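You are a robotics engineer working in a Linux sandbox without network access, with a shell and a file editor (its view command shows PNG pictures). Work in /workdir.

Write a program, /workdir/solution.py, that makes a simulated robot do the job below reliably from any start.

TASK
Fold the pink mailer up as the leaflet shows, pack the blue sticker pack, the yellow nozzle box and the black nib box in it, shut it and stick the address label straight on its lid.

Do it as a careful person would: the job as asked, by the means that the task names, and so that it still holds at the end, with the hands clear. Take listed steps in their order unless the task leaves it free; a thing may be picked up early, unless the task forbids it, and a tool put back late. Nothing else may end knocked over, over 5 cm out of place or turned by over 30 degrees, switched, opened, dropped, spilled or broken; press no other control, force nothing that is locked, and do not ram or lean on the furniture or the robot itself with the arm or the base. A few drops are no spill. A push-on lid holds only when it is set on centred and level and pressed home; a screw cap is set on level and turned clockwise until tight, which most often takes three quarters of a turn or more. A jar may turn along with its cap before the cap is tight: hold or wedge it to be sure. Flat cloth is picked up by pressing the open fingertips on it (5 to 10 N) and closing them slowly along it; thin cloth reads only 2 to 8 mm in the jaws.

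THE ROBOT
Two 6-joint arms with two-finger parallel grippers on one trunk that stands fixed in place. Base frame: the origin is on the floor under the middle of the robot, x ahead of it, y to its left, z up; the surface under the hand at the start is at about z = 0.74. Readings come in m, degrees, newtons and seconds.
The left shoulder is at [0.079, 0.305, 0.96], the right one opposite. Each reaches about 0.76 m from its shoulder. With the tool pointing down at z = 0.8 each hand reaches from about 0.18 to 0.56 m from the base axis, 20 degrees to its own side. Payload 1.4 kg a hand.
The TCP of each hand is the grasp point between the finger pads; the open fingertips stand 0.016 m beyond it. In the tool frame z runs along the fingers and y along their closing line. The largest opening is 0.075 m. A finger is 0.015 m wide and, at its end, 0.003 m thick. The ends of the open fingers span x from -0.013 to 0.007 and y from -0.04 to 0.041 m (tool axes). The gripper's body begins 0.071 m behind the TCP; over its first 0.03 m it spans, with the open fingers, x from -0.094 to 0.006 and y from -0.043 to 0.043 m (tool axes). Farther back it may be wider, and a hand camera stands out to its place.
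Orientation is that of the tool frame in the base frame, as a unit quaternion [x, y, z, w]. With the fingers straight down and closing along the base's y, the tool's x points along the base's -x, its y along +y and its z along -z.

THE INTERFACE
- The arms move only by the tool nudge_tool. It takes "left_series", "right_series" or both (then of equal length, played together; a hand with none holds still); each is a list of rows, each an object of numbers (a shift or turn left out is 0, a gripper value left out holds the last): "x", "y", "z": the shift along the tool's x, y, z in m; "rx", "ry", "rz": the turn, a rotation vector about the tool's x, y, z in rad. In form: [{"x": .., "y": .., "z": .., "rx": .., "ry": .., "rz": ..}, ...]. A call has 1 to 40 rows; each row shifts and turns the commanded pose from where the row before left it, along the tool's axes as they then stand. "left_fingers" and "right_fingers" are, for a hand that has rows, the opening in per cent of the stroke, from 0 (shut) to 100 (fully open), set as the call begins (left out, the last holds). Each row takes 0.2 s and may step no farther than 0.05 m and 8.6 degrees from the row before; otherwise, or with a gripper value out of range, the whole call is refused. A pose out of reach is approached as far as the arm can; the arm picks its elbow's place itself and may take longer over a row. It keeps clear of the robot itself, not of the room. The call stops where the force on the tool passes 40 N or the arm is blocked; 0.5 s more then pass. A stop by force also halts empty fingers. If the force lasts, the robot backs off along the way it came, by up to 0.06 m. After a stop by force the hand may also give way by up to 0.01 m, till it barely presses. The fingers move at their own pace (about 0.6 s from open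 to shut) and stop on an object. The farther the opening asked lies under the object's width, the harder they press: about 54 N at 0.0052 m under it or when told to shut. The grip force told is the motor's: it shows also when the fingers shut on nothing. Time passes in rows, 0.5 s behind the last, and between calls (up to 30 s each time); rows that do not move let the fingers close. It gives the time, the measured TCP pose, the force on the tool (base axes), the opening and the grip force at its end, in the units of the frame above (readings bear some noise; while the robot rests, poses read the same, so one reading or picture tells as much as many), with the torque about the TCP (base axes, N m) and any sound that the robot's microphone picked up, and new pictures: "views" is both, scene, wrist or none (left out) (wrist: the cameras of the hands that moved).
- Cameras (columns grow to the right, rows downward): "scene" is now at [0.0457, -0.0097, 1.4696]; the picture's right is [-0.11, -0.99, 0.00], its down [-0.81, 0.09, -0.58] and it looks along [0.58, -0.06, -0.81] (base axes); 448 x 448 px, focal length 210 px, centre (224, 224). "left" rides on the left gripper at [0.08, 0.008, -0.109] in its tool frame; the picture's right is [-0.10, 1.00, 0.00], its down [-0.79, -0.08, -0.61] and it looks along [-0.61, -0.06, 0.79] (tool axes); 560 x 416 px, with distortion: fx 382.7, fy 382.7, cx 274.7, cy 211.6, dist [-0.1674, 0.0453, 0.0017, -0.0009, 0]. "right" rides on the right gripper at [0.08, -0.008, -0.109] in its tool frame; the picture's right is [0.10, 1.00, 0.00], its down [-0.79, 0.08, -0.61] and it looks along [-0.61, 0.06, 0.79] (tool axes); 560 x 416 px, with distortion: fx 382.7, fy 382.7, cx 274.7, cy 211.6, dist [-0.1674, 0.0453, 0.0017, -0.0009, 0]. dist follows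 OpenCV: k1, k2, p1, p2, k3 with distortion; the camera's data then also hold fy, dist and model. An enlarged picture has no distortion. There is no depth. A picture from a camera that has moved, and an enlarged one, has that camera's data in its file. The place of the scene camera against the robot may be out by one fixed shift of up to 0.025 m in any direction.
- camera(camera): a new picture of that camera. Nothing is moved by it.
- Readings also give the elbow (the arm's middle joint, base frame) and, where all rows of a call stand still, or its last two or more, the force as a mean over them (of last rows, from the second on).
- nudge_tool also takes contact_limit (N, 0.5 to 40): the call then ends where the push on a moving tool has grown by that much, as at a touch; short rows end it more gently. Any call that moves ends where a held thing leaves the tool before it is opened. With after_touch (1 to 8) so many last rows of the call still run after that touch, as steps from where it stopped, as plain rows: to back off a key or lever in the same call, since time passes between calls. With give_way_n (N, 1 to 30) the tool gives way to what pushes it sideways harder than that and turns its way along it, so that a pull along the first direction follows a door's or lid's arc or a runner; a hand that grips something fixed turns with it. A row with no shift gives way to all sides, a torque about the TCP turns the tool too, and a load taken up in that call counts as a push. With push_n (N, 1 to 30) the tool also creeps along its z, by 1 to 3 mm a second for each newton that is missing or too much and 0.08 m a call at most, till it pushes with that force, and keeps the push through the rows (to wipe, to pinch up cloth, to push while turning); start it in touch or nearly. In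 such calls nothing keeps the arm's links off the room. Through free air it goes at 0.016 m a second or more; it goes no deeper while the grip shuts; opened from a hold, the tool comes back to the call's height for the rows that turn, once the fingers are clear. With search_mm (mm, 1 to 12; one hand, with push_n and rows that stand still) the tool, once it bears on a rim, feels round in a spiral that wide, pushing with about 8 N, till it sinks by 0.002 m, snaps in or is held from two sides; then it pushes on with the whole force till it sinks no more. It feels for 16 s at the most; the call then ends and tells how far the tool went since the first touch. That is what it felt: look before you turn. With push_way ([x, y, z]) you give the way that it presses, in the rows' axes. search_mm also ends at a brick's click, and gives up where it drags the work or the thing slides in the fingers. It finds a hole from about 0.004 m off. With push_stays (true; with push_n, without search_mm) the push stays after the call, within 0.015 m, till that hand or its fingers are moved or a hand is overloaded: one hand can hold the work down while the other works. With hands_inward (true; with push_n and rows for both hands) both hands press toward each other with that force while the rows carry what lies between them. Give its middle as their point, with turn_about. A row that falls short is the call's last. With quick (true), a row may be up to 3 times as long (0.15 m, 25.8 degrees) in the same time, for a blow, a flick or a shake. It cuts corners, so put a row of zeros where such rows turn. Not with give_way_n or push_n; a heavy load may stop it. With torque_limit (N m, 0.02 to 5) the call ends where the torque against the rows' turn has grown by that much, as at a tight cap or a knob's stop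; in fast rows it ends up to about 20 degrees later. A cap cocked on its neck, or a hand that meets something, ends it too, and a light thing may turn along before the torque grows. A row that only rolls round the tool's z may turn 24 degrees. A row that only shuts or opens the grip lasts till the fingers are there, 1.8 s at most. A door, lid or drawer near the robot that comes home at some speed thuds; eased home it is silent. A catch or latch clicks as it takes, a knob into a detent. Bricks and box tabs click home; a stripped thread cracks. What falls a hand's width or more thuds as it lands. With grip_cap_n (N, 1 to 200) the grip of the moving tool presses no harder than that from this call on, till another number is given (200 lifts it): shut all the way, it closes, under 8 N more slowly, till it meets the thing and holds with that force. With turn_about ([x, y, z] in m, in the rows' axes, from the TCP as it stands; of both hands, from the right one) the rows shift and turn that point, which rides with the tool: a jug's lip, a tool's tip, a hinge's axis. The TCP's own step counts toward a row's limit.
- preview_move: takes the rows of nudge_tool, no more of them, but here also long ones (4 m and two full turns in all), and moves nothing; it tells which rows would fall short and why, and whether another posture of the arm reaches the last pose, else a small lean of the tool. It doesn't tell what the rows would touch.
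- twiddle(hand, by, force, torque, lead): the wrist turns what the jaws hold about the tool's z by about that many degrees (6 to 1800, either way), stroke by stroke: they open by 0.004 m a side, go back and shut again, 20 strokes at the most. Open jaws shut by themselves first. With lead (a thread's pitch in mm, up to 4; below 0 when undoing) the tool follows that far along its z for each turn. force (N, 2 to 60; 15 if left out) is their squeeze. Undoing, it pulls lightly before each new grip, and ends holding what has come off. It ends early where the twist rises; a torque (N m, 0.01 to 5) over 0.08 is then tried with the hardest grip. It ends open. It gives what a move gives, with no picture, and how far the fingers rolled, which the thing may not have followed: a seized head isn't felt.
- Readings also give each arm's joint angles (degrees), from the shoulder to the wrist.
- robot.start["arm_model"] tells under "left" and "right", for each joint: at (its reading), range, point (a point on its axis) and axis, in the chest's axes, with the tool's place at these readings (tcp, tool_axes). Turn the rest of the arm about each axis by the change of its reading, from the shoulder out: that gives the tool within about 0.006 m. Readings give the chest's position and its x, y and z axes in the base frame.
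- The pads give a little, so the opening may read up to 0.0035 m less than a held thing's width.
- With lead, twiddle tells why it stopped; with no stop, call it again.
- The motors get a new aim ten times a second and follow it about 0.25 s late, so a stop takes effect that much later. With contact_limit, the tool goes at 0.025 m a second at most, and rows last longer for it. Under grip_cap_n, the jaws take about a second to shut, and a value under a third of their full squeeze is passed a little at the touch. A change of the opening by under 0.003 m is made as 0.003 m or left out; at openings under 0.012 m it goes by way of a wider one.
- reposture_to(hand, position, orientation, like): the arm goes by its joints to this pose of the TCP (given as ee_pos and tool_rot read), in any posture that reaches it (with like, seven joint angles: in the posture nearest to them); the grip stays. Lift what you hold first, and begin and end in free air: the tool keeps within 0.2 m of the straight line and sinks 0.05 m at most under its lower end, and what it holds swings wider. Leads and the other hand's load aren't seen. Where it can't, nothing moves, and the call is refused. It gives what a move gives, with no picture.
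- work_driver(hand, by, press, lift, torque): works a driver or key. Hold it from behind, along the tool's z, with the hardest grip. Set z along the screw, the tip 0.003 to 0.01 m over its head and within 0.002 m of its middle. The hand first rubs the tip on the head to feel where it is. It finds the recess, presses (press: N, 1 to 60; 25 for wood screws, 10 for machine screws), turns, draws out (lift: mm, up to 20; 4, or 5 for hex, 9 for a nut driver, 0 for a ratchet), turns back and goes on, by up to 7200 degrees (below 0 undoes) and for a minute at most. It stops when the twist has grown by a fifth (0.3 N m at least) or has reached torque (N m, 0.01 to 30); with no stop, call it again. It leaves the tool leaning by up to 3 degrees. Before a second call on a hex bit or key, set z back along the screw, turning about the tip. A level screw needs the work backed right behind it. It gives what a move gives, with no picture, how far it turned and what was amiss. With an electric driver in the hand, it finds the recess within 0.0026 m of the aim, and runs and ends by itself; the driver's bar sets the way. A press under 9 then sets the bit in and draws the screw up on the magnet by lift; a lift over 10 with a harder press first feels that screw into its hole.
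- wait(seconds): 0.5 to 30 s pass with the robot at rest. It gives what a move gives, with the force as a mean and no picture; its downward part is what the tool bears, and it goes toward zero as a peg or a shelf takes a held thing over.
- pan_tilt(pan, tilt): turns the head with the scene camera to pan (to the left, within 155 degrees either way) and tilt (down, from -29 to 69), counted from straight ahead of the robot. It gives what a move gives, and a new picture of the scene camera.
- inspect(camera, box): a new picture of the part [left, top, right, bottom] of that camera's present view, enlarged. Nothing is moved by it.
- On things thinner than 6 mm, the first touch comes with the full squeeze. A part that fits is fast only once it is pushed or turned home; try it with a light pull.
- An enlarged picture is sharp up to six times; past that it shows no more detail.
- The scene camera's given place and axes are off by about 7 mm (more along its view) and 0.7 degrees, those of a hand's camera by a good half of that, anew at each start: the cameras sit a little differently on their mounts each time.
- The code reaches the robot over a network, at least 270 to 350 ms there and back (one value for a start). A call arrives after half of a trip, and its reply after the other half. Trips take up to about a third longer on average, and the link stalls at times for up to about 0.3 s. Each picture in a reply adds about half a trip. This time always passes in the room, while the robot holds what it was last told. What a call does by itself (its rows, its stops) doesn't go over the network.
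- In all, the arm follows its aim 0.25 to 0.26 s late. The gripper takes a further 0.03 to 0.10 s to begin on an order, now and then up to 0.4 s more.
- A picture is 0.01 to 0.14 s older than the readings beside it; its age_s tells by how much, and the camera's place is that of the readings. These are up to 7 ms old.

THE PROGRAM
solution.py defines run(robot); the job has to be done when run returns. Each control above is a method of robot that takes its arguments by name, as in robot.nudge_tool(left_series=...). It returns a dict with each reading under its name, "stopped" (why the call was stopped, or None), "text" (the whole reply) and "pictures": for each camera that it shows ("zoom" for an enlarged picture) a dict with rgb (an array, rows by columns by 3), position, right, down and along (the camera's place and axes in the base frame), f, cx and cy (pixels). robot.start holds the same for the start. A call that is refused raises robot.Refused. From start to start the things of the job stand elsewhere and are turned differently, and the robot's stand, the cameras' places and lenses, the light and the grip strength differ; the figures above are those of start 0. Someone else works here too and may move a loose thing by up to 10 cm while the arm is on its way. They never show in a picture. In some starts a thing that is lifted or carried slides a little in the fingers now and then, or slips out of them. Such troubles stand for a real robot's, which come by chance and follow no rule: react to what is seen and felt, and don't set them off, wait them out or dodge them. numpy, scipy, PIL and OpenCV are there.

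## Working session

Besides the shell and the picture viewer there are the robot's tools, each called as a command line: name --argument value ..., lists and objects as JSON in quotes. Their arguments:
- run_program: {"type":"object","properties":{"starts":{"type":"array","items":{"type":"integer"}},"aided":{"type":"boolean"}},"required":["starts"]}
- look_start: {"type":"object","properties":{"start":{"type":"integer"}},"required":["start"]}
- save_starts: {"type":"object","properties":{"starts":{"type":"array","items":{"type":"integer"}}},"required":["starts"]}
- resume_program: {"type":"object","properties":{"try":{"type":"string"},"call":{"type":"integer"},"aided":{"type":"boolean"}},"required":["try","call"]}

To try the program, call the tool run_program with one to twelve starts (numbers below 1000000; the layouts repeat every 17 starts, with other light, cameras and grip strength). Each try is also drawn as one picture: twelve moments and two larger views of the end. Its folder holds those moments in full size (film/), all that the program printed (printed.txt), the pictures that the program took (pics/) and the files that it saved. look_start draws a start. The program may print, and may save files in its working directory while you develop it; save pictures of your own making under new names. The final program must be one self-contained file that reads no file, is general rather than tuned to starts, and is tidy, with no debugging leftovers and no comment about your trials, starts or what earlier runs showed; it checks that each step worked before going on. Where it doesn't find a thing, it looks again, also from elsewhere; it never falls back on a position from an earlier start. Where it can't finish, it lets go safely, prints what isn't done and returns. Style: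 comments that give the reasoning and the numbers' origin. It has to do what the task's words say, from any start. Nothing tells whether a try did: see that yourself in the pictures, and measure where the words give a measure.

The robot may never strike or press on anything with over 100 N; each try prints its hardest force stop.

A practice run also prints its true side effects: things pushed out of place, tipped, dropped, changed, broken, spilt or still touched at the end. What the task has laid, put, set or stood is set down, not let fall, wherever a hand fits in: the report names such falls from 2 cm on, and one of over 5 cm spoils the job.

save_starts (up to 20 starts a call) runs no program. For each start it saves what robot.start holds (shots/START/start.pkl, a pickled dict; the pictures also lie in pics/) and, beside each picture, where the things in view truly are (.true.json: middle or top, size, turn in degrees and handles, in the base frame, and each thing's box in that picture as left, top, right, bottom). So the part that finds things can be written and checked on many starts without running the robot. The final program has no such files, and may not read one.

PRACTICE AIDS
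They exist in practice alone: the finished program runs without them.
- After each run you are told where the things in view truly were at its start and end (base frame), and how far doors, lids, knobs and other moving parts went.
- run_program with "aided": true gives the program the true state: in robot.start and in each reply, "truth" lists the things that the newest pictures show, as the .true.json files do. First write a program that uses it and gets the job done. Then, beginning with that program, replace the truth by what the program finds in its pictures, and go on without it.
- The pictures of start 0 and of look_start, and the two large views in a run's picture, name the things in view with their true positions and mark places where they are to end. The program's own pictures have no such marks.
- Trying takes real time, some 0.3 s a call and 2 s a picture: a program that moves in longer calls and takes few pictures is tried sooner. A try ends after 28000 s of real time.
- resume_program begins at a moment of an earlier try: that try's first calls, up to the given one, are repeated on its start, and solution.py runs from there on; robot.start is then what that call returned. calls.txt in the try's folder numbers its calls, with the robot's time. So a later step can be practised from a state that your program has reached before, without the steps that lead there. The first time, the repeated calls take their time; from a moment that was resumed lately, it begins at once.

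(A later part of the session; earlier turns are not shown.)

```bash
cd /workdir && cat src/f_fold.py
```

```text
PALM = vec(6, 0, -71)                   # the front edge of the gripper's body in the tool frame
WIDE = 64.0                             # the opening at which one finger works and the other is clear


class Folding(Seeing):
    """Steps 2 to 5 of the leaflet."""

    def achieve(self, trouble, done, action, *creases, tries=3):
        """Repeat `action` until a look at the mailer and its `creases` shows that it is `done`."""
        while not done():
            if tries == 0:
                raise Failed(trouble)
            tries -= 1
            action()
            self.look(*creases)

    def near(self):
        """The hand on whose side the mailer stands."""
        return RIGHT if self.box.origin[1] < 25 else LEFT

    def lift_edge(self, side, edge, inward, length, rot, top=60):
        """Raise a flat flap by friction: a fingertip is pushed against its edge and led along its arc."""
        arm, edge, point = self.rig.arm[side], vec(*edge, 0), finger(rot, -inward, WIDE)

        def at(place, force=ZERO):
            return self.at(place, rot, force, point)

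        def arc(angle):
            radial, up = cos(angle) * inward - sin(angle) * Z, sin(angle) * inward + cos(angle) * Z
            return at(start + length * (inward - radial), min(8, 4 + 1.5 * angle) * radial + min(angle / 5, 2) * up)
        for clearance in (6, 8, 4.5):
            clear = edge - clearance * inward
            self.rig.move(side, [at(clear + 25 * Z), at(clear + 8 * Z)], 25, gap=WIDE, hold=1)
            aim = clear + (clear + 8 * Z - self.felt(side))
            self.rig.move(side, at(aim, -8 * Z), 3, hold=1)
            self.st('touch', side) #dbg
            # The rubber tip sticks to the table till its load is nearly gone. Eased off by half a
            # millimetre a row it then slides into the edge; any faster and it shoots over the card.
            start = aim + self.felt(side)[2] * Z + clearance * inward
            rises = [*np.arange(0, 3.5, 0.5), 3.6, 4.4, 6, 8.5, 12, 17, 22]
            self.rig.move(side, [at(start, 4 * inward - 4 * Z)] + [arc(np.degrees(rise / length)) for rise in rises])
            self.st('22', side, -side) #dbg
            # A tip that has slipped off springs inward by the 17 mm or so that the push bends the arm.
            lifted = (self.felt(side) - edge) @ inward < 13
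            if lifted:
                self.rig.move(side, [arc(a) for a in range(26, top + 1, 6)])
                self.st('top', side, -side) #dbg
            self.rig.move(side, [arm.aim.moved(force=arm.aim.force / 3), arm.aim.moved(self.box.rot @ (8 * Z - 30 * inward))], 12)
            if lifted:
                return True
        return False

    def fold_flat(self, side, crease, inward, length, rot, hold, start, push, end=180):
        """Push a flap that rests at `start` over until it lies on the card: only then does it rest upright."""
        crease, radius, point = vec(*crease, CARD), length - 20, finger(rot, -inward, WIDE)
        # The fingertip lies under the flap, 15 mm down the slanting pad from where the edge touches.
        under = min(15, length * sin(start) + 1) * ((rot[:, 2] @ inward) / -rot[2, 2] * inward - Z)

        def at(place, force=ZERO):
            return self.at(crease + place, rot, force, point)

        def on_edge(angle, force, short=0.0):
            return at(under + length * sin(angle) * Z - (length * cos(angle) + short) * inward, force * inward)

        def on_face(angle, force=0.0):
            return at(radius * (sin(angle) * Z - cos(angle) * inward), force * (sin(angle) * inward + cos(angle) * Z))
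        self.rig.move(side, [on_edge(start, 0, 14).moved(40 * Z), on_edge(start, 0, 14)], 25, gap=WIDE)
        # The tip rises with the flap's edge at first: sliding up the pad it would lock by friction.
        rise = [on_edge(a, push) for a in np.linspace(start + 5, 45, 4)] if start < 40 else []
        self.rig.move(side, [on_edge(start, 0, -1), on_edge(start + 1, 0.6 * push)] + rise, 8)
        self.st('45', side, -side) #dbg
        self.rig.move(side, [on_edge(max(a, start + 1), push * share) for a, share in ((56, 0.9), (67, 0.75), (78, 0.65))], 10)
        self.st('78', side, -side) #dbg
        self.rig.move(side, [on_face(a, 0.7 * push) for a in range(92, 130, 12)], 10)
        self.st('128', side, -side) #dbg
        flat = [on_face(a) for a in range(140, 170, 12)] + [at(radius * inward + 3 * Z, -8 * Z)]
        self.rig.move(side, flat if end == 180 else on_face(end, 0.7 * push), 10, hold=hold)
        self.st('flat', side, -side) #dbg
        self.rig.move(side, [on_face(a) for a in (min(150, end), 120, 90)] + [at(height * Z - 25 * inward) for height in (radius, 95)], 25)
        self.st('rest', side) #dbg

    def slide_blank(self, target):
        """Two fingertips on the side walls slide and turn the blank."""
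        way = turn(Z, -wrap(self.box.yaw - target.yaw) / 2) @ U
        rot = {s: target.rot @ tool(-V, (s * U, 12), (-V, 8)) for s in NAME}
        frames = [Frame(*(self.box.origin + k * (target.origin - self.box.origin))[:2],
                        self.box.yaw + k * wrap(target.yaw - self.box.yaw)) for k in np.linspace(0, 1.2, 7)]
        spots = {s: [f.world(s * 140 * way + CARD * Z) for f in frames] for s in NAME}
        self.hop({s: Pose(p[0] + 10 * Z, rot[s]) for s, p in spots.items()}, 110, {LEFT: 0, RIGHT: 0})
        self.rig.go({s: [Pose(p[0], rot[s]), Pose(p[0], rot[s], -12 * Z)] for s, p in spots.items()}, 6, hold=1)
        # Under this load the middle of the tips reads 2.3 mm over the table when they are on the card.
        for arm in self.rig.arm.values():
            arm.lengthen(np.clip(arm.here().place[2] - 2.3, -4, 4) if not MOCK else 0)
        print('longer', *[round(arm.longer, 1) for arm in self.rig.arm.values()]) #dbg
        slip = {s: self.rig.arm[s].here().place - p[0] for s, p in spots.items()}
        # The card slides on the table at a third of the load; the rubber tips hold three times that.
        pull = {s: 4 * (p[-1] - p[0]) / max(10, np.linalg.norm(p[-1] - p[0])) - 12 * Z for s, p in spots.items()}
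        self.rig.go({s: [Pose(q, rot[s], pull[s]) for q in p[1:]] for s, p in spots.items()}, 15)
        aims = {s: p[-1] for s, p in spots.items()}
        for _ in range(2):
            lag = {s: (spots[s][-1] + slip[s] - self.rig.arm[s].here().place) * (U + V) for s in NAME}
            if max(map(np.linalg.norm, lag.values())) > 3:
                aims = {s: aims[s] + lag[s] for s in NAME}
                self.rig.go({s: Pose(aims[s], rot[s], pull[s]) for s in NAME}, 8)
        ends = {s: self.rig.arm[s].here().place * (U + V) + CARD * Z for s in NAME}
        self.rig.go({s: [Pose(p, rot[s], -12 * Z), Pose(p, rot[s]), Pose(p + 30 * Z, rot[s])] for s, p in ends.items()}, 12)
        self.box = target

    def square_blank(self, target, slack):
        """Slide the blank to `target` unless it lies there already, to within `slack` mm."""
        def there():
            miss = self.box.origin - target.origin
            return abs(miss[0]) < slack and abs(miss[1]) < 2 * slack and abs(wrap(self.box.yaw - target.yaw)) < slack / 2
        self.achieve("the blank does not slide into place", there, lambda: self.slide_blank(target), tries=5)

    def crease_back_ear(self, side):
        out, angle = side * U, self.angles.get(("back ear", side), 0)
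        rot = tool(-V, (out, 8), (-V, 4))
        self.take_stand(side, self.at((side * (130 if angle < 10 else 175), 92, 40 + angle), rot),
                        (-side * 35, 45), tool(-V, (-out, 25), (-V, 10)), 22, 100)
        self.st('hold', -side) #dbg
        if angle >= 10 or self.lift_edge(side, (side * 159.5, 92), -out, 60, rot):
            self.fold_flat(side, (side * 100, 92), -out, 60, tool(-V, (out, 22), (-V, 10)), 5, max(16, angle - 8), 3)
            self.angles["back ear", side] = 95
        self.unload(-side)

    def pinch_front(self, side):
        """The front crease is too stiff for a push on the edge alone. So one fingertip stands on the crease,
        the other closes into the thumb notch, and the hand rolls over the first one."""
        arm, rot, far = self.rig.arm[side], tool(side * U, (-V, 2)), vec(0, -64, CARD)
        point = finger(rot, V, OPEN)
        self.hop({side: self.at(far + 8 * Z, rot, ZERO, point), -side: self.at((-side * 200, 0, 150), tool(-V, (-side * U, 15)))},
                 60, {side: OPEN, -side: 0}, hold=1)
        aim = far + (far + 8 * Z - self.felt(side))
        # 20 N bends the wrist enough to level the two tips on table and card.
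        self.rig.move(side, [self.at(aim, rot, ZERO, point), self.at(aim - 37 * V - 2 * Z, rot, -20 * Z)], 3, hold=1)
        self.st('press', side) #dbg
        pinched = self.rig.move(side, arm.aim, gap=0, hold=6, grip_cap_n=12) and arm.gap > 55
        self.st('shut', side) #dbg
        if pinched or MOCK:
            point = finger(rot, V, arm.gap if not MOCK else 62)
            pivot = self.box.local(arm.here(point).place)
            self.rig.move(side, [self.at(pivot, turn(-U, a) @ rot, -22 * Z, point)
                                 for a in (1, 2, 3, 4, 6, 8, 10, 12, 15, 18, 21, 25, 30, 35)], hold=8)
            self.st('35', side) #dbg
        self.rig.move(side, arm.aim.moved(), gap=OPEN, hold=2)
        self.rig.move(side, [arm.aim.moved(20 * Z), self.at((0, -95, 75), rot)], 25)
        self.st('rest') #dbg
        self.angles["front"] = 15

    def fold_front(self, side):
        out, angle = side * U, self.angles.get("front", 0)
        if angle < 8:
            return self.pinch_front(side)
        rot, hold, u = tool(out, (out, 31), (-V, 6)), tool(-V, (V, 3), (-out, 38)), side * 70
        self.take_stand(side, self.at((u, -111 - angle / 2, 50 + angle / 2), rot), (side * 3, 28), hold, 30, 60 + angle / 2)
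        self.st('hold', -side) #dbg
        holder = self.rig.arm[-side].aim
        self.rig.move(-side, holder.moved(force=holder.force - 4 * self.box.rot @ V))
        self.hint({'front': 90}) #dbg
        self.fold_flat(side, (u, -64), V, 71, rot, 30, 12 if angle < 24 else angle - 3, 8, 138)
        self.unload(-side)
        self.angles["front"] = 81

    def sweep(self, side, crease, along, inward, rot, radius, gap, squeeze, hold):
        """Fold a flap flat in the air. It runs out `along` from the crease and is to turn `inward`."""
        point = finger(rot, inward, gap)
        arc = [self.at(crease + radius * (cos(a) * along + sin(a) * inward), rot, ZERO, point)
               for a in range(-50, 161, 15)]
        self.rig.move(side, arc, 12)
        self.st('swept', side, -side) #dbg
        self.rig.move(side, self.at(crease - radius * along + 2 * inward, rot), 5, gap=0, hold=hold, grip_cap_n=squeeze)
        self.st('clamped', side, -side) #dbg

    def fold_front_ear(self, side):
        out = side * U
        rot, hold = tool(out, (out, 33)), tool(-out, (-out, 33))
        self.rig.go({-side: self.way_to(-side, self.at((-side * 68, -64, 50), hold), 110),
                     side: self.way_to(side, self.at((side * 123, -92, 42), rot, ZERO, finger(rot, V, 52)), 110)},
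                    gaps={side: 52, -side: 50})
        self.rig.grip(-side, 0, grip_cap_n=40)
        self.st('wall held', -side) #dbg
        self.sweep(side, vec(side * 100, -64, 42), out, V, rot, 36, 52, 15, 10)
        self.rig.move(side, self.at((side * 64, -62, 42), rot), gap=52, hold=2)
        self.rig.move(side, [self.at((side * 64, -62, 100), rot)], 20)
        self.rig.grip(-side, 50)
        self.angles["front ear", side] = 95
        self.st('ear', side) #dbg

    def raise_side(self, side):
        out = side * U
        rot, hold = tool(-V, (out, 8)), tool(-V, (-V, 15), (-out, 18))
        self.take_stand(side, self.at((side * 220, 0, 40 + self.angles.get(("inner", side), 0)), rot), (-side * 12, -5), hold, 22, 130)
        self.st('hold', -side) #dbg
        if self.angles.get(("inner", side), 0) < 12 and not self.lift_edge(side, (side * 249.4, 0), -out, 72, rot):
            return self.unload(-side)
        self.rig.move(side, self.at((side * 262, 0, 95), rot), 25)
        self.rig.grip(side, 0)
        self.rig.move(side, [self.at((side * 262, 0, 14), rot), self.at((side * 252, 0, 7), rot)], 25)
        rot = tool(-V, (out, 25))
        self.st('before', side) #dbg
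        self.rig.move(side, [self.at((side * (103 + 118 * cos(a)), 0, 118 * sin(a)), tool(-V, (out, min(25, 8 + a / 2))))
                             for a in range(10, 61, 10)], 15)
        self.st(60, side, -side) #dbg
        self.rig.move(side, [self.at((side * (103 + 118 * cos(a)), 0, 118 * sin(a)), rot) for a in range(70, 101, 10)]
                      + [self.at((side * 62, 0, 100), rot)], 15)
        self.st(110, side, -side) #dbg
        self.rig.move(side, [self.at((side * 110, 0, 118), rot), self.at((side * 170, 0, 105), rot),
                             self.at((side * 200, 0, 105), rot), self.at((side * 200, 0, 160), rot)], 25)
        self.angles.update({("outer", side): 36, ("top", side): 10, ("inner", side): 30})
        self.st('rest', side) #dbg
        self.unload(-side)

    def raise_back(self, side):
        """Swing the back wall upright by its ears, hand over hand. This hand ends up holding it."""
        crease = vec(0, 64, CARD / 2)

        def on_ear(hand, slant, angle, above=0.0):
            """The hand on its ear, leaning `slant` degrees less than the wall has turned."""
            rot = tool(-V, (-V, angle - slant))
            return self.at(crease + turn(U, angle) @ vec(hand * 99, 38, 38) - above * rot[:, 2], rot)
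        grips = ((side, -6, min(self.angles.get("back", 0), 30), 33), (-side, 19, 32, 57), (side, 44, 56, 85))
        self.hop({hand: on_ear(hand, slant, start, 45) for hand, slant, start, _ in grips[:2]}, 130, {LEFT: 36, RIGHT: 36})
        for i, (hand, slant, start, end) in enumerate(grips):
            self.rig.move(hand, [on_ear(hand, slant, start, 45), on_ear(hand, slant, start)], 20)
            # A card reads 2 mm in the jaws.
            held = self.rig.grip(hand, 0, grip_cap_n=200) > 1
            held = True if MOCK else held #dbg
            self.st('ear held', hand) #dbg
            if not held:
                self.let_go()
                return False
            if i:
                self.rig.grip(-hand, 36)
                aside = on_ear(-hand, 30, 57, 60) if i == 1 else self.at((-hand * 170, 0, 130), tool(-V, (-V, 30), (-hand * U, 20)))
                self.rig.move(-hand, [on_ear(-hand, grips[i - 1][1], start, 40), aside], 25)
            self.hint({'back': (start + end) / 2}) if i == 9 else 0 #dbg
            self.rig.move(hand, [on_ear(hand, slant, a) for a in np.linspace(start, end, 6)[1:]])
            self.hint({'back': end}) #dbg
            self.st('swung', hand) #dbg
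        # The push on the ear keeps the floor flat on the table against the crease's spring.
        self.rig.move(side, on_ear(side, 44, 85).moved(force=-14 * Z), hold=1)
        self.st('held', side) #dbg
        return True

    def roll_side(self, side):
        """Raise a side's outer wall and roll its inner wall over the ears until both tabs click into the floor."""
        arm, out, v = self.rig.arm[side], side * U, 24
        self.rig.heard = ""

        def rot(tilt):
            return tool(-V, (-V, 44), (out, tilt))

        def inner(centre, radius, angle, tilt, push=0.0, gap=44):
            """The inner fingertip `angle` inward of straight above `centre`, pushing on along its arc."""
            radial, onward = cos(angle) * Z - sin(angle) * out, -sin(angle) * Z - cos(angle) * out
            return self.at(103 * out + (v - 2) * V + centre * Z + radius * radial, rot(tilt), push * onward, finger(rot(tilt), -out, gap) + 6 * U)

        def astride(tilt, gap, z, force):
            """The outer finger lies against the outer wall: with its tip, or leaning inward with its face."""
            return self.at((side * (104.5 + max(0.0, -sin(tilt)) * (73 - z)), v, z), rot(tilt), -force * Z, finger(rot(tilt), out, gap))

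        def on_ridge(z, force):
            return self.at((side * 99.5, v - 65, z), rot(0), -force * Z, PALM)

        def locked():
            return "click" in self.rig.heard or MOCK and self.mock_click
        for reach in (36, 44):
            self.hop({side: inner(1.5, 140, -62, 20)}, 135, {side: 44})
            self.st('ready', side, -side); self.mock_click = False #dbg
            self.hint({(k, side): 90 for k in ('outer', 'top', 'inner')}) #dbg
            self.rig.move(side, [inner(1.5, reach + r, a, tilt, 1.5)
                                 for r, a, tilt in ((80, -52, 24), (74, -35, 32), (70, -15, 40), (70, 0, 40))], 10)
            self.st('up', side, -side) #dbg
            for way in (((1, 25, 40, 110), (1, 50, 40, 155), (0.9, 75, 40, 190)), ((0.85, 100, 38, 210), (0.85, 120, 32, 230))):
                self.rig.move(side, [inner(73, share * reach, a, tilt, moment / reach) for share, a, tilt, moment in way], reach / 8, hold=1)
                self.st(way[-1][1], side, -side) #dbg
            # A tip that has slipped off the ridge springs outward past the wall.
            if self.felt(side) @ out < 103 or MOCK:
                break
            self.rig.move(side, arm.here().moved(self.box.rot @ (50 * out + 30 * Z)))
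        else:
            raise Failed(f"the {NAME[side]} inner wall does not fold")
        for tilt, gap, z, force in ((14, 32, 42, 3), (0, 26, 30, 1)):
            self.insist(side, astride(tilt, gap, z, force), 8, gap=gap, hold=1, grip_cap_n=20)
            self.st(tilt, side, -side) #dbg
        for _ in range(4):
            # A hard squeeze lays the inner wall flat. Rocking the hand frees a wall whose tabs drag on the floor.
            for tilt in (-6, 0, -8, 0):
                self.insist(side, astride(tilt, 16, 29, 0), 8, gap=0, hold=5, grip_cap_n=200)
                self.st('squeezed', side, -side) #dbg
                if arm.gap < 11.5:
                    break
            self.insist(side, astride(0, 10, 29, 0), gap=15, hold=1)
            self.st('eased', side, -side) #dbg
            # Rolling the ridge over takes about 20 N from the palm, which the friction of a firm grip would bear
            # instead. So the fingers close to just under the 9.7 mm of the three layers, which brings the tabs
            # over their slots, and open again once the tabs are in.
            self.insist(side, astride(0, 10, 26, 0), gap=9.1, hold=2)
            self.st('light', side, -side) #dbg
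            for gap in (None, 8.4, 6):
                self.insist(side, on_ridge(76, 19), 3, gap=gap, hold=3)
                self.st('palm', side, -side); self.mock_click = True #dbg
                self.insist(side, on_ridge(75.5, 19), gap=14, hold=3)
                self.st('open', side, -side) #dbg
                if locked():
                    return self.insist(side, on_ridge(76, 9), gap=5, hold=2, grip_cap_n=20)
            self.rig.move(side, on_ridge(83, 0), gap=18, hold=1)
        raise Failed(f"the tabs of the {NAME[side]} wall do not lock")

    def roll_sides(self, holder):
        for _ in range(3):
            if self.raise_back(holder):
                break
            self.look("back")
        else:
            raise Failed("the back wall's ears cannot be taken")
        self.roll_side(-holder)
        self.unload(holder)
        self.rig.grip(holder, 40)
        self.st('let go', LEFT, RIGHT) #dbg
        self.roll_side(holder)
        # Both hands now slide the box to where the lid is easiest to reach, on the patch that the blank covered.
        grips = {s: self.rig.arm[s].here() for s in NAME}
        start, self.box = self.box, Frame(410, self.box.origin[1] - np.clip(self.box.origin[1], -145, 145), 0)
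        self.rig.go({s: [grip, self.at(start.local(grip.place), start.rot.T @ grip.rot)] for s, grip in grips.items()}, 15, hold=1)
        self.rig.go({s: self.rig.arm[s].aim for s in NAME}, gaps={LEFT: 36, RIGHT: 36}, hold=3)
        self.rig.go({s: self.rig.arm[s].aim.moved(100 * Z) for s in NAME}, 25)
        self.angles = {key: 90.0 for key in PANELS if key != "floor" and "lid" not in lineage(key)} | {"lid": 0.0}
        self.st('rolled', LEFT, RIGHT) #dbg
```

```bash
cd /workdir && cat src/h_lid.py src/i_label.py src/j_job.py dev/x5.py dev/x6.py; cat mk.sh
```

```text
HINGE = vec(0, 64, 72.5)                # the lid's crease, once the back wall stands


def lid_point(opening, tuck=0.0, along=0.0):
    """The point `along` the tuck from its crease, with the lid `opening` degrees open and the tuck bent by `tuck`."""
    return HINGE + 125 * vec(0, -cos(opening), sin(opening)) + along * vec(0, -cos(opening - tuck), sin(opening - tuck))


class Shutting(Packing):
    """Steps 6 and 7 of the leaflet."""

    def beside_lid(self, side, place, back=0.0, point=TIP):
        """The hand reaches in from the side, under the tuck, with a finger before and behind the lid."""
        rot = tool(side * U, (side * U, 58))
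        return self.at(vec(*place) - back * rot[:, 2], rot, ZERO, point)

    def fold_wing(self, side):
        out, gap = side * U, 46
        rot, crease = tool(out, (out, 58)), vec(side * 92.5, 64, 150)
        point, hold = finger(rot, -V, gap), self.beside_lid(-side, (-side * 62, 64, 187))
        outside = self.beside_lid(-side, (-side * 62, 64, 187), 60)
        self.rig.go({side: self.beside_lid(side, (side * 180, 82, 185), 0, point), -side: outside}, gaps={side: gap, -side: 50})
        self.rig.go({side: self.beside_lid(side, (side * 125, 82, 150), 0, point), -side: hold}, 25)
        self.rig.grip(-side, 0, grip_cap_n=60)
        self.st('lid held', side, -side) #dbg
        angles = range(-15, 166, 15)
        pushes = [np.clip(a / 10, 0, 4) * (-sin(a) * out - cos(a) * V) for a in angles]
        for part in (slice(0, 5), slice(5, 9), slice(9, 13)):
            self.rig.go({side: [self.at(crease + 36 * (cos(a) * out - sin(a) * V), rot, push, point) for a, push in zip(angles, pushes)][part],
                         -side: [hold.moved(force=self.box.rot @ (-0.7 * push - 8 * Z)) for push in pushes][part]}, 12)
            self.st('swept', side, -side) #dbg
        self.rig.go({side: self.at(crease - 36 * out - 2 * V, rot), -side: hold}, 5, {side: 0}, hold=8, grip_cap_n=20)
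        self.st('clamped', side, -side) #dbg
        self.rig.grip(side, 50)
        self.rig.move(side, self.beside_lid(side, (side * 62, 62, 215)), 15)
        self.rig.grip(-side, 50)
        self.angles["wing", side] = 95
        self.hint(self.angles) #dbg
        self.rig.go({side: self.beside_lid(side, (side * 120, 62, 220)), -side: outside}, 25)
        self.st('wing', side) #dbg

    def fold_tuck(self, side):
        """Bend the tuck in a pinch. Left resting at about 55 degrees, its springback will hold the lid shut."""
        self.rig.move(side, self.beside_lid(side, (side * 120, 64, 228)), gap=50)
        self.rig.move(side, self.beside_lid(side, (side * 45, 64, 225)), 25)
        self.rig.grip(side, 0, grip_cap_n=200)
        rot = tool(side * U, (side * U, 58))

        def bent(angle, force=8):
            # The push down the lid keeps the box from tipping or sliding.
            return self.at(side * 45 * U + lid_point(90, angle, 27.5), turn(U, angle) @ rot, -force * Z)
        self.rig.move(side, [bent(a) for a in range(0, 51, 10)])
        self.st('50', side) #dbg
        self.rig.move(side, [bent(a) for a in (60, 70, 78, 84)], hold=22)
        self.st('100', side) #dbg
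        self.rig.move(side, [bent(a) for a in (74, 64, 54)] + [bent(48, 0)])
        self.angles["tuck"] = 46
        self.hint(self.angles) #dbg
        self.rig.grip(side, 30)
        aim = self.rig.arm[side].aim
        self.rig.move(side, aim.moved(-75 * aim.rot[:, 2]), 20)
        self.st('tuck', side) #dbg

    def tuck_in(self, side):
        """One fingertip on the tuck swings the lid down and bends the tuck in past the front wall,
        while the other hand stands behind the box. The second finger then pushes the lid home."""
        out, gap, opening, tuck = side * U, 62, 180 - self.angles["back"] - self.angles["lid"], self.angles["tuck"]
        back, stop = tool(-out, (-out, 48), (V, 22)), vec(0, 68, 55)

        def pose(place, lean, force=ZERO, way=-V, gap=gap):
            rot = tool(out, (out, 32), (-V, lean))
            return self.at(place + lag, rot, force, finger(rot, way, gap))

        def on_tuck(angle, bend, lean, force=0.0, above=0.0):
            normal = vec(0, sin(angle - bend), cos(angle - bend))
            return pose(lid_point(angle, bend, 53) + (5 + above) * normal, lean, -force * normal)

        def miss():
            return self.box.local(self.rig.arm[side].aim.place) - lag - self.felt(side)
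        lag, aside = ZERO, self.at((-side * 165, 70, 130), tool(-out, (-out, 45)))
        self.rig.go({side: self.way_to(side, on_tuck(opening, tuck, 14, 0, 14), 262), -side: [aside] * 3}, gaps={side: gap, -side: 0}, hold=1)
        lag = 0.8 * miss()
        self.st('over', side) #dbg
        self.hint({'lid': 85}) #dbg
        # Each state is the lid's opening, the tuck's bend, the hand's lean and its push.
        states = ((80, 50, 14, 0.5), (68, 54, 16, 1), (55, 58, 22, 1.5), (44, 61, 24, 2), (38, 64, 24, 2))
        self.rig.move(side, [on_tuck(opening, tuck, 14)] + [on_tuck(a, max(bend, tuck), lean, force)
                                                            for a, bend, lean, force in states if a < max(opening, 40)], 10, hold=1)
        self.st('lowered', side) #dbg
        self.hint({'lid': 54, 'tuck': 64}) #dbg
        self.rig.move(-side, [self.at(stop + 18 * V + 25 * Z - 25 * out, back), self.at(stop + 8 * V, back), self.at(stop + V, back)], 25, hold=1)
        self.st('ready', side, -side) #dbg
        self.hint({'lid': 75, 'tuck': 110}) #dbg
        for way in ([(-76, 123, 24, 3.5), (-67, 118, 22, 4.5), (-59, 112, 18, 5)], [(-51, 103, 13, 5)], [(-51, 99, 13, 5)], [(-51, 84, 16, 5)]):
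            self.rig.go({side: [pose(vec(0, v, z), lean, vec(0, force, -2)) for v, z, lean, force in way],
                         -side: [self.at(stop, back, (1.5 - force) * V) for *_, force in way]}, 6, hold=1)
            slid = (self.felt(-side) - stop) * (U + V)
            self.st((way[-1], miss() + slid), side, -side) #dbg
            lag = lag + (miss() + slid) * vec(0.7, 1.1, 0.8)
        self.hint({'lid': 90, 'tuck': 90}) #dbg
        self.box, lag = Frame(*self.box.world(slid)[:2], self.box.yaw), ZERO

        def on_lid(angle, lean, force):
            return pose(HINGE + 66 * vec(0, -cos(angle), sin(angle)) + 4 * Z, lean, -force * Z, V, OPEN)
        self.rig.go({side: on_lid(20, 10, 5), -side: self.at(stop + 2 * V, back)}, 6, {side: OPEN}, hold=2)
        self.st('taken over', side, -side) #dbg
        self.rig.move(side, [on_lid(10, 6, 8), on_lid(0, 4, 12)], 5, hold=5)
        self.st('home', side, -side) #dbg
        self.rig.move(-side, [self.at(stop + 8 * V, back), self.at(stop + 18 * V + 25 * Z - 25 * out, back), aside, self.at((-side * 250, 0, 180), tool(-V, (-out, 25)))])
        self.rig.move(side, [on_lid(0, 4, 0), on_lid(10, 4, 0), on_lid(10, 4, 0).moved(110 * Z)], 15)
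        self.st('released', side) #dbg
        self.angles.update(lid=90.0, tuck=88.0)

    def press_lid(self, side):
        """Push home a lid whose tuck is already inside the front wall."""
        rot = tool(-V, (-V, 10))
        places = [HINGE + 90 * vec(0, -cos(a), sin(a)) + 3 * Z for a in (35, 20, 10, 0)]
        self.hop({side: self.at(places[0], rot)}, 170, {side: 30})
        self.rig.move(side, [self.at(place, rot, -force * Z) for place, force in zip(places, (0, 4, 8, 14))], 6, hold=5)
        self.rig.move(side, [self.at(places[-1], rot), self.at(places[-1] + 100 * Z, rot)], 15)

    def shut_lid(self):
        # With its tuck outside the front wall the lid springs back to about 55 degrees.
        (self.press_lid if self.angles["lid"] > 68 else self.tuck_in)(self.near())


LID_TOP = 74.0


class Labelling(Shutting):
    """Step 8 of the leaflet."""

    def label_grasp(self, label):
        """The hand's lean toward the robot and its skew against the label: the least that the wrist's roll allows."""
        arm = self.rig.arm[LEFT]
        for skew in range(0, 41, 2):
            for lean in (35, 29, 23, 18):
                pose = label.pose(vec(0, -33, 75), turn(Z, skew) @ tool(-U, (-V, lean)))
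                # The wrist, 200 mm up the fingers, has to stay in front of the robot's mounting plate.
                if pose.at(-184 * Z)[0] > 175 and arm.solve(pose, arm.home, 3)[1] < 1:
                    return lean, skew
        raise Failed("the label is out of reach")

    def peel_label(self):
        """One finger lifts the label's free end from below, then the other closes on it."""
        label = self.find_label()
        lean, skew = self.label_grasp(label)
        rot, wide = turn(Z, skew) @ tool(-U, (-V, lean)), min(OPEN, 23 / sin(lean))

        def at(v, z, gap):
            return label.pose(vec(0, v, z), rot, ZERO, finger(rot, -V, gap))

        def seen():
            frame, score = self.spot(*self.hand_views(), "white", LABEL, FEEDER, label, 20) if not MOCK else (label, 1.0 * (self.rig.arm[LEFT].gap > 9))
            self.found('address label', frame, score) #dbg
            return frame if score > 0.35 else None
        self.hop({LEFT: at(-45, 135, wide)}, 160, {LEFT: wide}, hold=1, views="wrist")
        label = seen()
        if label is None:
            return None
        self.rig.move(LEFT, at(-62, 100, wide), 20)
        self.rig.move(LEFT, [at(-55, 62, wide), at(-36, 62, wide)], 6, hold=1)
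        # The free third of the label bends up at the feeder's edge, 15 mm short of its middle, and stays flat itself.
        # Jaws that shut beside that plane jerk the whole arm over to it; so they shut on it, and slowly.
        v, z = -15 - 12 * sin(lean), FEEDER + 12 * cos(lean) + 2
        v, z = v + getattr(self, 'dn', 0) * cos(lean), z + getattr(self, 'dn', 0) * sin(lean) #dbg
        self.rig.move(LEFT, [at(-32, 77, wide), at(v, z, wide)], 4, hold=1)
        for gap in np.linspace(wide, 0, 1 + int(wide / 13))[1:]:
            self.rig.move(LEFT, at(v, z, gap), gap=gap, hold=3, grip_cap_n=6)
        print('   soft', label.local(self.rig.arm[LEFT].here().place), v, z, self.rig.arm[LEFT].gap, self.rig.arm[LEFT].force, self.rig.reply['left_gripper_force']) #dbg
        for cap in (15, 200):
            self.rig.grip(LEFT, 0, grip_cap_n=cap)
        print('   hard', label.local(self.rig.arm[LEFT].here().place), self.rig.arm[LEFT].gap, self.rig.arm[LEFT].force, self.rig.reply['left_gripper_force']) #dbg
        self.rig.move(LEFT, at(-15, 120, 0), 5)
        self.rig.move(LEFT, at(-10, 175, 0), 8, hold=1, views="wrist")
        self.st('peeled', LEFT); self.goods('address label') #dbg
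        return None if seen() else skew

    def stick_label(self, skew):
        """The label hangs straight from the fingers. Its far end lands first and the rest is rolled down behind it."""
        u = 19
        rot, upright = (turn(Z, skew / 5) @ tool(-U, (-V, lean)) for lean in (35, 4))
        self.hop({LEFT: self.at((u, 6, LID_TOP + 92), rot)}, 175)
        self.rig.move(LEFT, self.at((u, 6, LID_TOP + 59), rot), 6, hold=2)
        self.rig.move(LEFT, [self.at((u, v, LID_TOP + z), rot) for v, z in ((-7, 43), (-15, 31), (-20, 17), (-22, 10))], 5, hold=1)
        self.st('laid', LEFT); self.goods('address label') #dbg
        self.rig.move(LEFT, self.at((u, -20, LID_TOP + 9), upright), hold=1)
        for gap in (14, 28, 42):
            self.rig.move(LEFT, self.at((u, -20, LID_TOP + 6), upright, ZERO, finger(upright, V, gap)), gap=gap, hold=1)
        self.st('open', LEFT); self.goods('address label') #dbg
        rot = tool(-V, (-V, 10))
        self.hop({LEFT: self.at((18, 40, LID_TOP + 12), rot)}, LID_TOP + 50, {LEFT: 30})
        self.rig.move(LEFT, [self.at((18, v, LID_TOP + z), rot, -force * Z)
                             for v in range(40, -37, -15) for z, force in ((10, 0), (0, 8), (0, 8), (10, 0))], 8)
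        self.rig.move(LEFT, self.rig.arm[LEFT].aim.moved(80 * Z))
        self.st('stuck', LEFT); self.goods('address label') #dbg

    def label_lid(self):
        for _ in range(4):
            skew = self.peel_label()
            if skew is not None:
                break
            self.rig.grip(LEFT, 40)
        else:
            raise Failed("the label does not come off the feeder")
        self.stick_label(skew)
        self.look("lid")
        if MOCK: return #dbg
        label, score = self.spot(self.view, "white", LABEL, LID_TOP, Frame(*self.box.world(18 * U)[:2], self.box.yaw), 25)
        self.found('address label', label, score) #dbg
        if score < 0.35 or abs(label.yaw - self.box.yaw) > 8:
            raise Failed("the label is not straight on the lid")


class Job(Labelling):
    def __init__(self, robot):
        self.rig = Rig(robot)
        self.scene_error, self.angles, self.places = np.zeros(6), {}, {}

    def bend(self, crease, least, action, *others, tries=3):
        """Repeat `action` until a crease rests at `least` degrees or more."""
        name = crease if isinstance(crease, str) else f"{NAME[crease[1]]} {crease[0]}"
        self.achieve(f"the {name} panel is not folded", lambda: self.angles.get(crease, 0) >= least, action, crease, *others, tries=tries)

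    def lay_out(self):
        self.station = choose_place(self.scene, self.box, self.table[0][0], self.places["address label"],
                                    [self.places[name] for name in GOODS]) if not MOCK else Frame(*MOCK_BOX)
        print('station', self.table, self.station.origin, self.station.yaw) #dbg
        self.slide_blank(self.station)
        self.look()
        self.square_blank(self.station, 6)

    def flat_step(self, crease, least, action, *others, tries=3):
        """As long as both sides lie flat, a blank that has strayed can be slid back first."""
        def attempt():
            if max(self.angles.get((name, s), 0) for name in ("outer", "inner") for s in NAME) < 10:
                self.square_blank(self.station, 14)
            action()
        self.bend(crease, least, attempt, *others, tries=tries)

    def roll(self):
        self.roll_sides(self.near())
        self.look()

    def steps(self):
        """The leaflet's steps, each as a name and what is to be done."""
        def sides(name, crease, least, action, *others, tries=4):
            return [(name.format(NAME[s]), partial(self.flat_step, (crease, s), least, partial(action, s),
                                                   *[(other, s) for other in others], tries=tries)) for s in NAME]
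        return [
            ("find the things", self.survey),
            ("lay the blank out", self.lay_out),
            ("fold the front wall", partial(self.flat_step, "front", 70, lambda: self.fold_front(self.near()), tries=7)),
            *sides("fold the {} front ear", "front ear", 78, self.fold_front_ear),
            *sides("fold the {} back ear", "back ear", 78, self.crease_back_ear),
            *sides("raise the {} side", "outer", 22, self.raise_side, "inner"),
            ("lock the side walls", self.roll),
            ("pack the goods", self.pack),
            *[(f"fold the {NAME[s]} wing", partial(self.bend, ("wing", s), 80, partial(self.fold_wing, s)))
              for s in (RIGHT, LEFT)],
            ("fold the tuck", partial(self.bend, "tuck", 35, lambda: self.fold_tuck(-self.near()))),
            ("shut the lid", partial(self.bend, "lid", 82, self.shut_lid, "tuck", tries=4)),
            ("stick the label on", self.label_lid),
        ]
class DJob(Job,Dbg):
    def __init__(s,robot):
        spy=Spy(robot); s.setup(spy); Job.__init__(s,spy); s.hint({})
        if MOCK: s.use_prior(); s.box=Frame(*MOCK_BOX); s.find_mailer=s.park
STOP=os.environ.get('STOP') or 'xx'
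def run(robot):
    j=DJob(robot); done=j.restore()
    try:
        for name,f in j.steps():
            if done:
                if name==done: done=None
                continue
            if MOCK: print(name)
            f(); j.mark(name)
            if STOP in name: break
    except Failed as e: print('FAILED',e)
    except Exception:
        import traceback; print(traceback.format_exc())
    j.spy.dump()
class DJob(Job,Dbg):
    def __init__(s,robot):
        spy=Spy(robot); s.setup(spy); Job.__init__(s,spy); s.hint({})
LID_TOP=3.0
def run(robot):
    j=s=DJob(robot)
    try:
        j.survey()
        for n in GOODS:
            n0=s.spy.n; p=s.grasp_for(s.places[n],8,GOODS[n][1]); print('grasp',n,s.spy.n-n0,p and p.rot[:,0])
        s.dn={18:4,60:-4}.get(START,0); s.box=Frame(410,0,0)
        print('lean',s.label_grasp(s.find_label()))
        skew=s.peel_label(); print('skew',skew)
        if skew is not None: s.rig.adrift.add(LEFT); s.stick_label(skew)
    except Failed as e: print('FAILED',e)
    except Exception:
        import traceback; print(traceback.format_exc())
    j.spy.dump()
#!/bin/bash
cat "$@" > /workdir/solution.py
python3 -m py_compile /workdir/solution.py
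```

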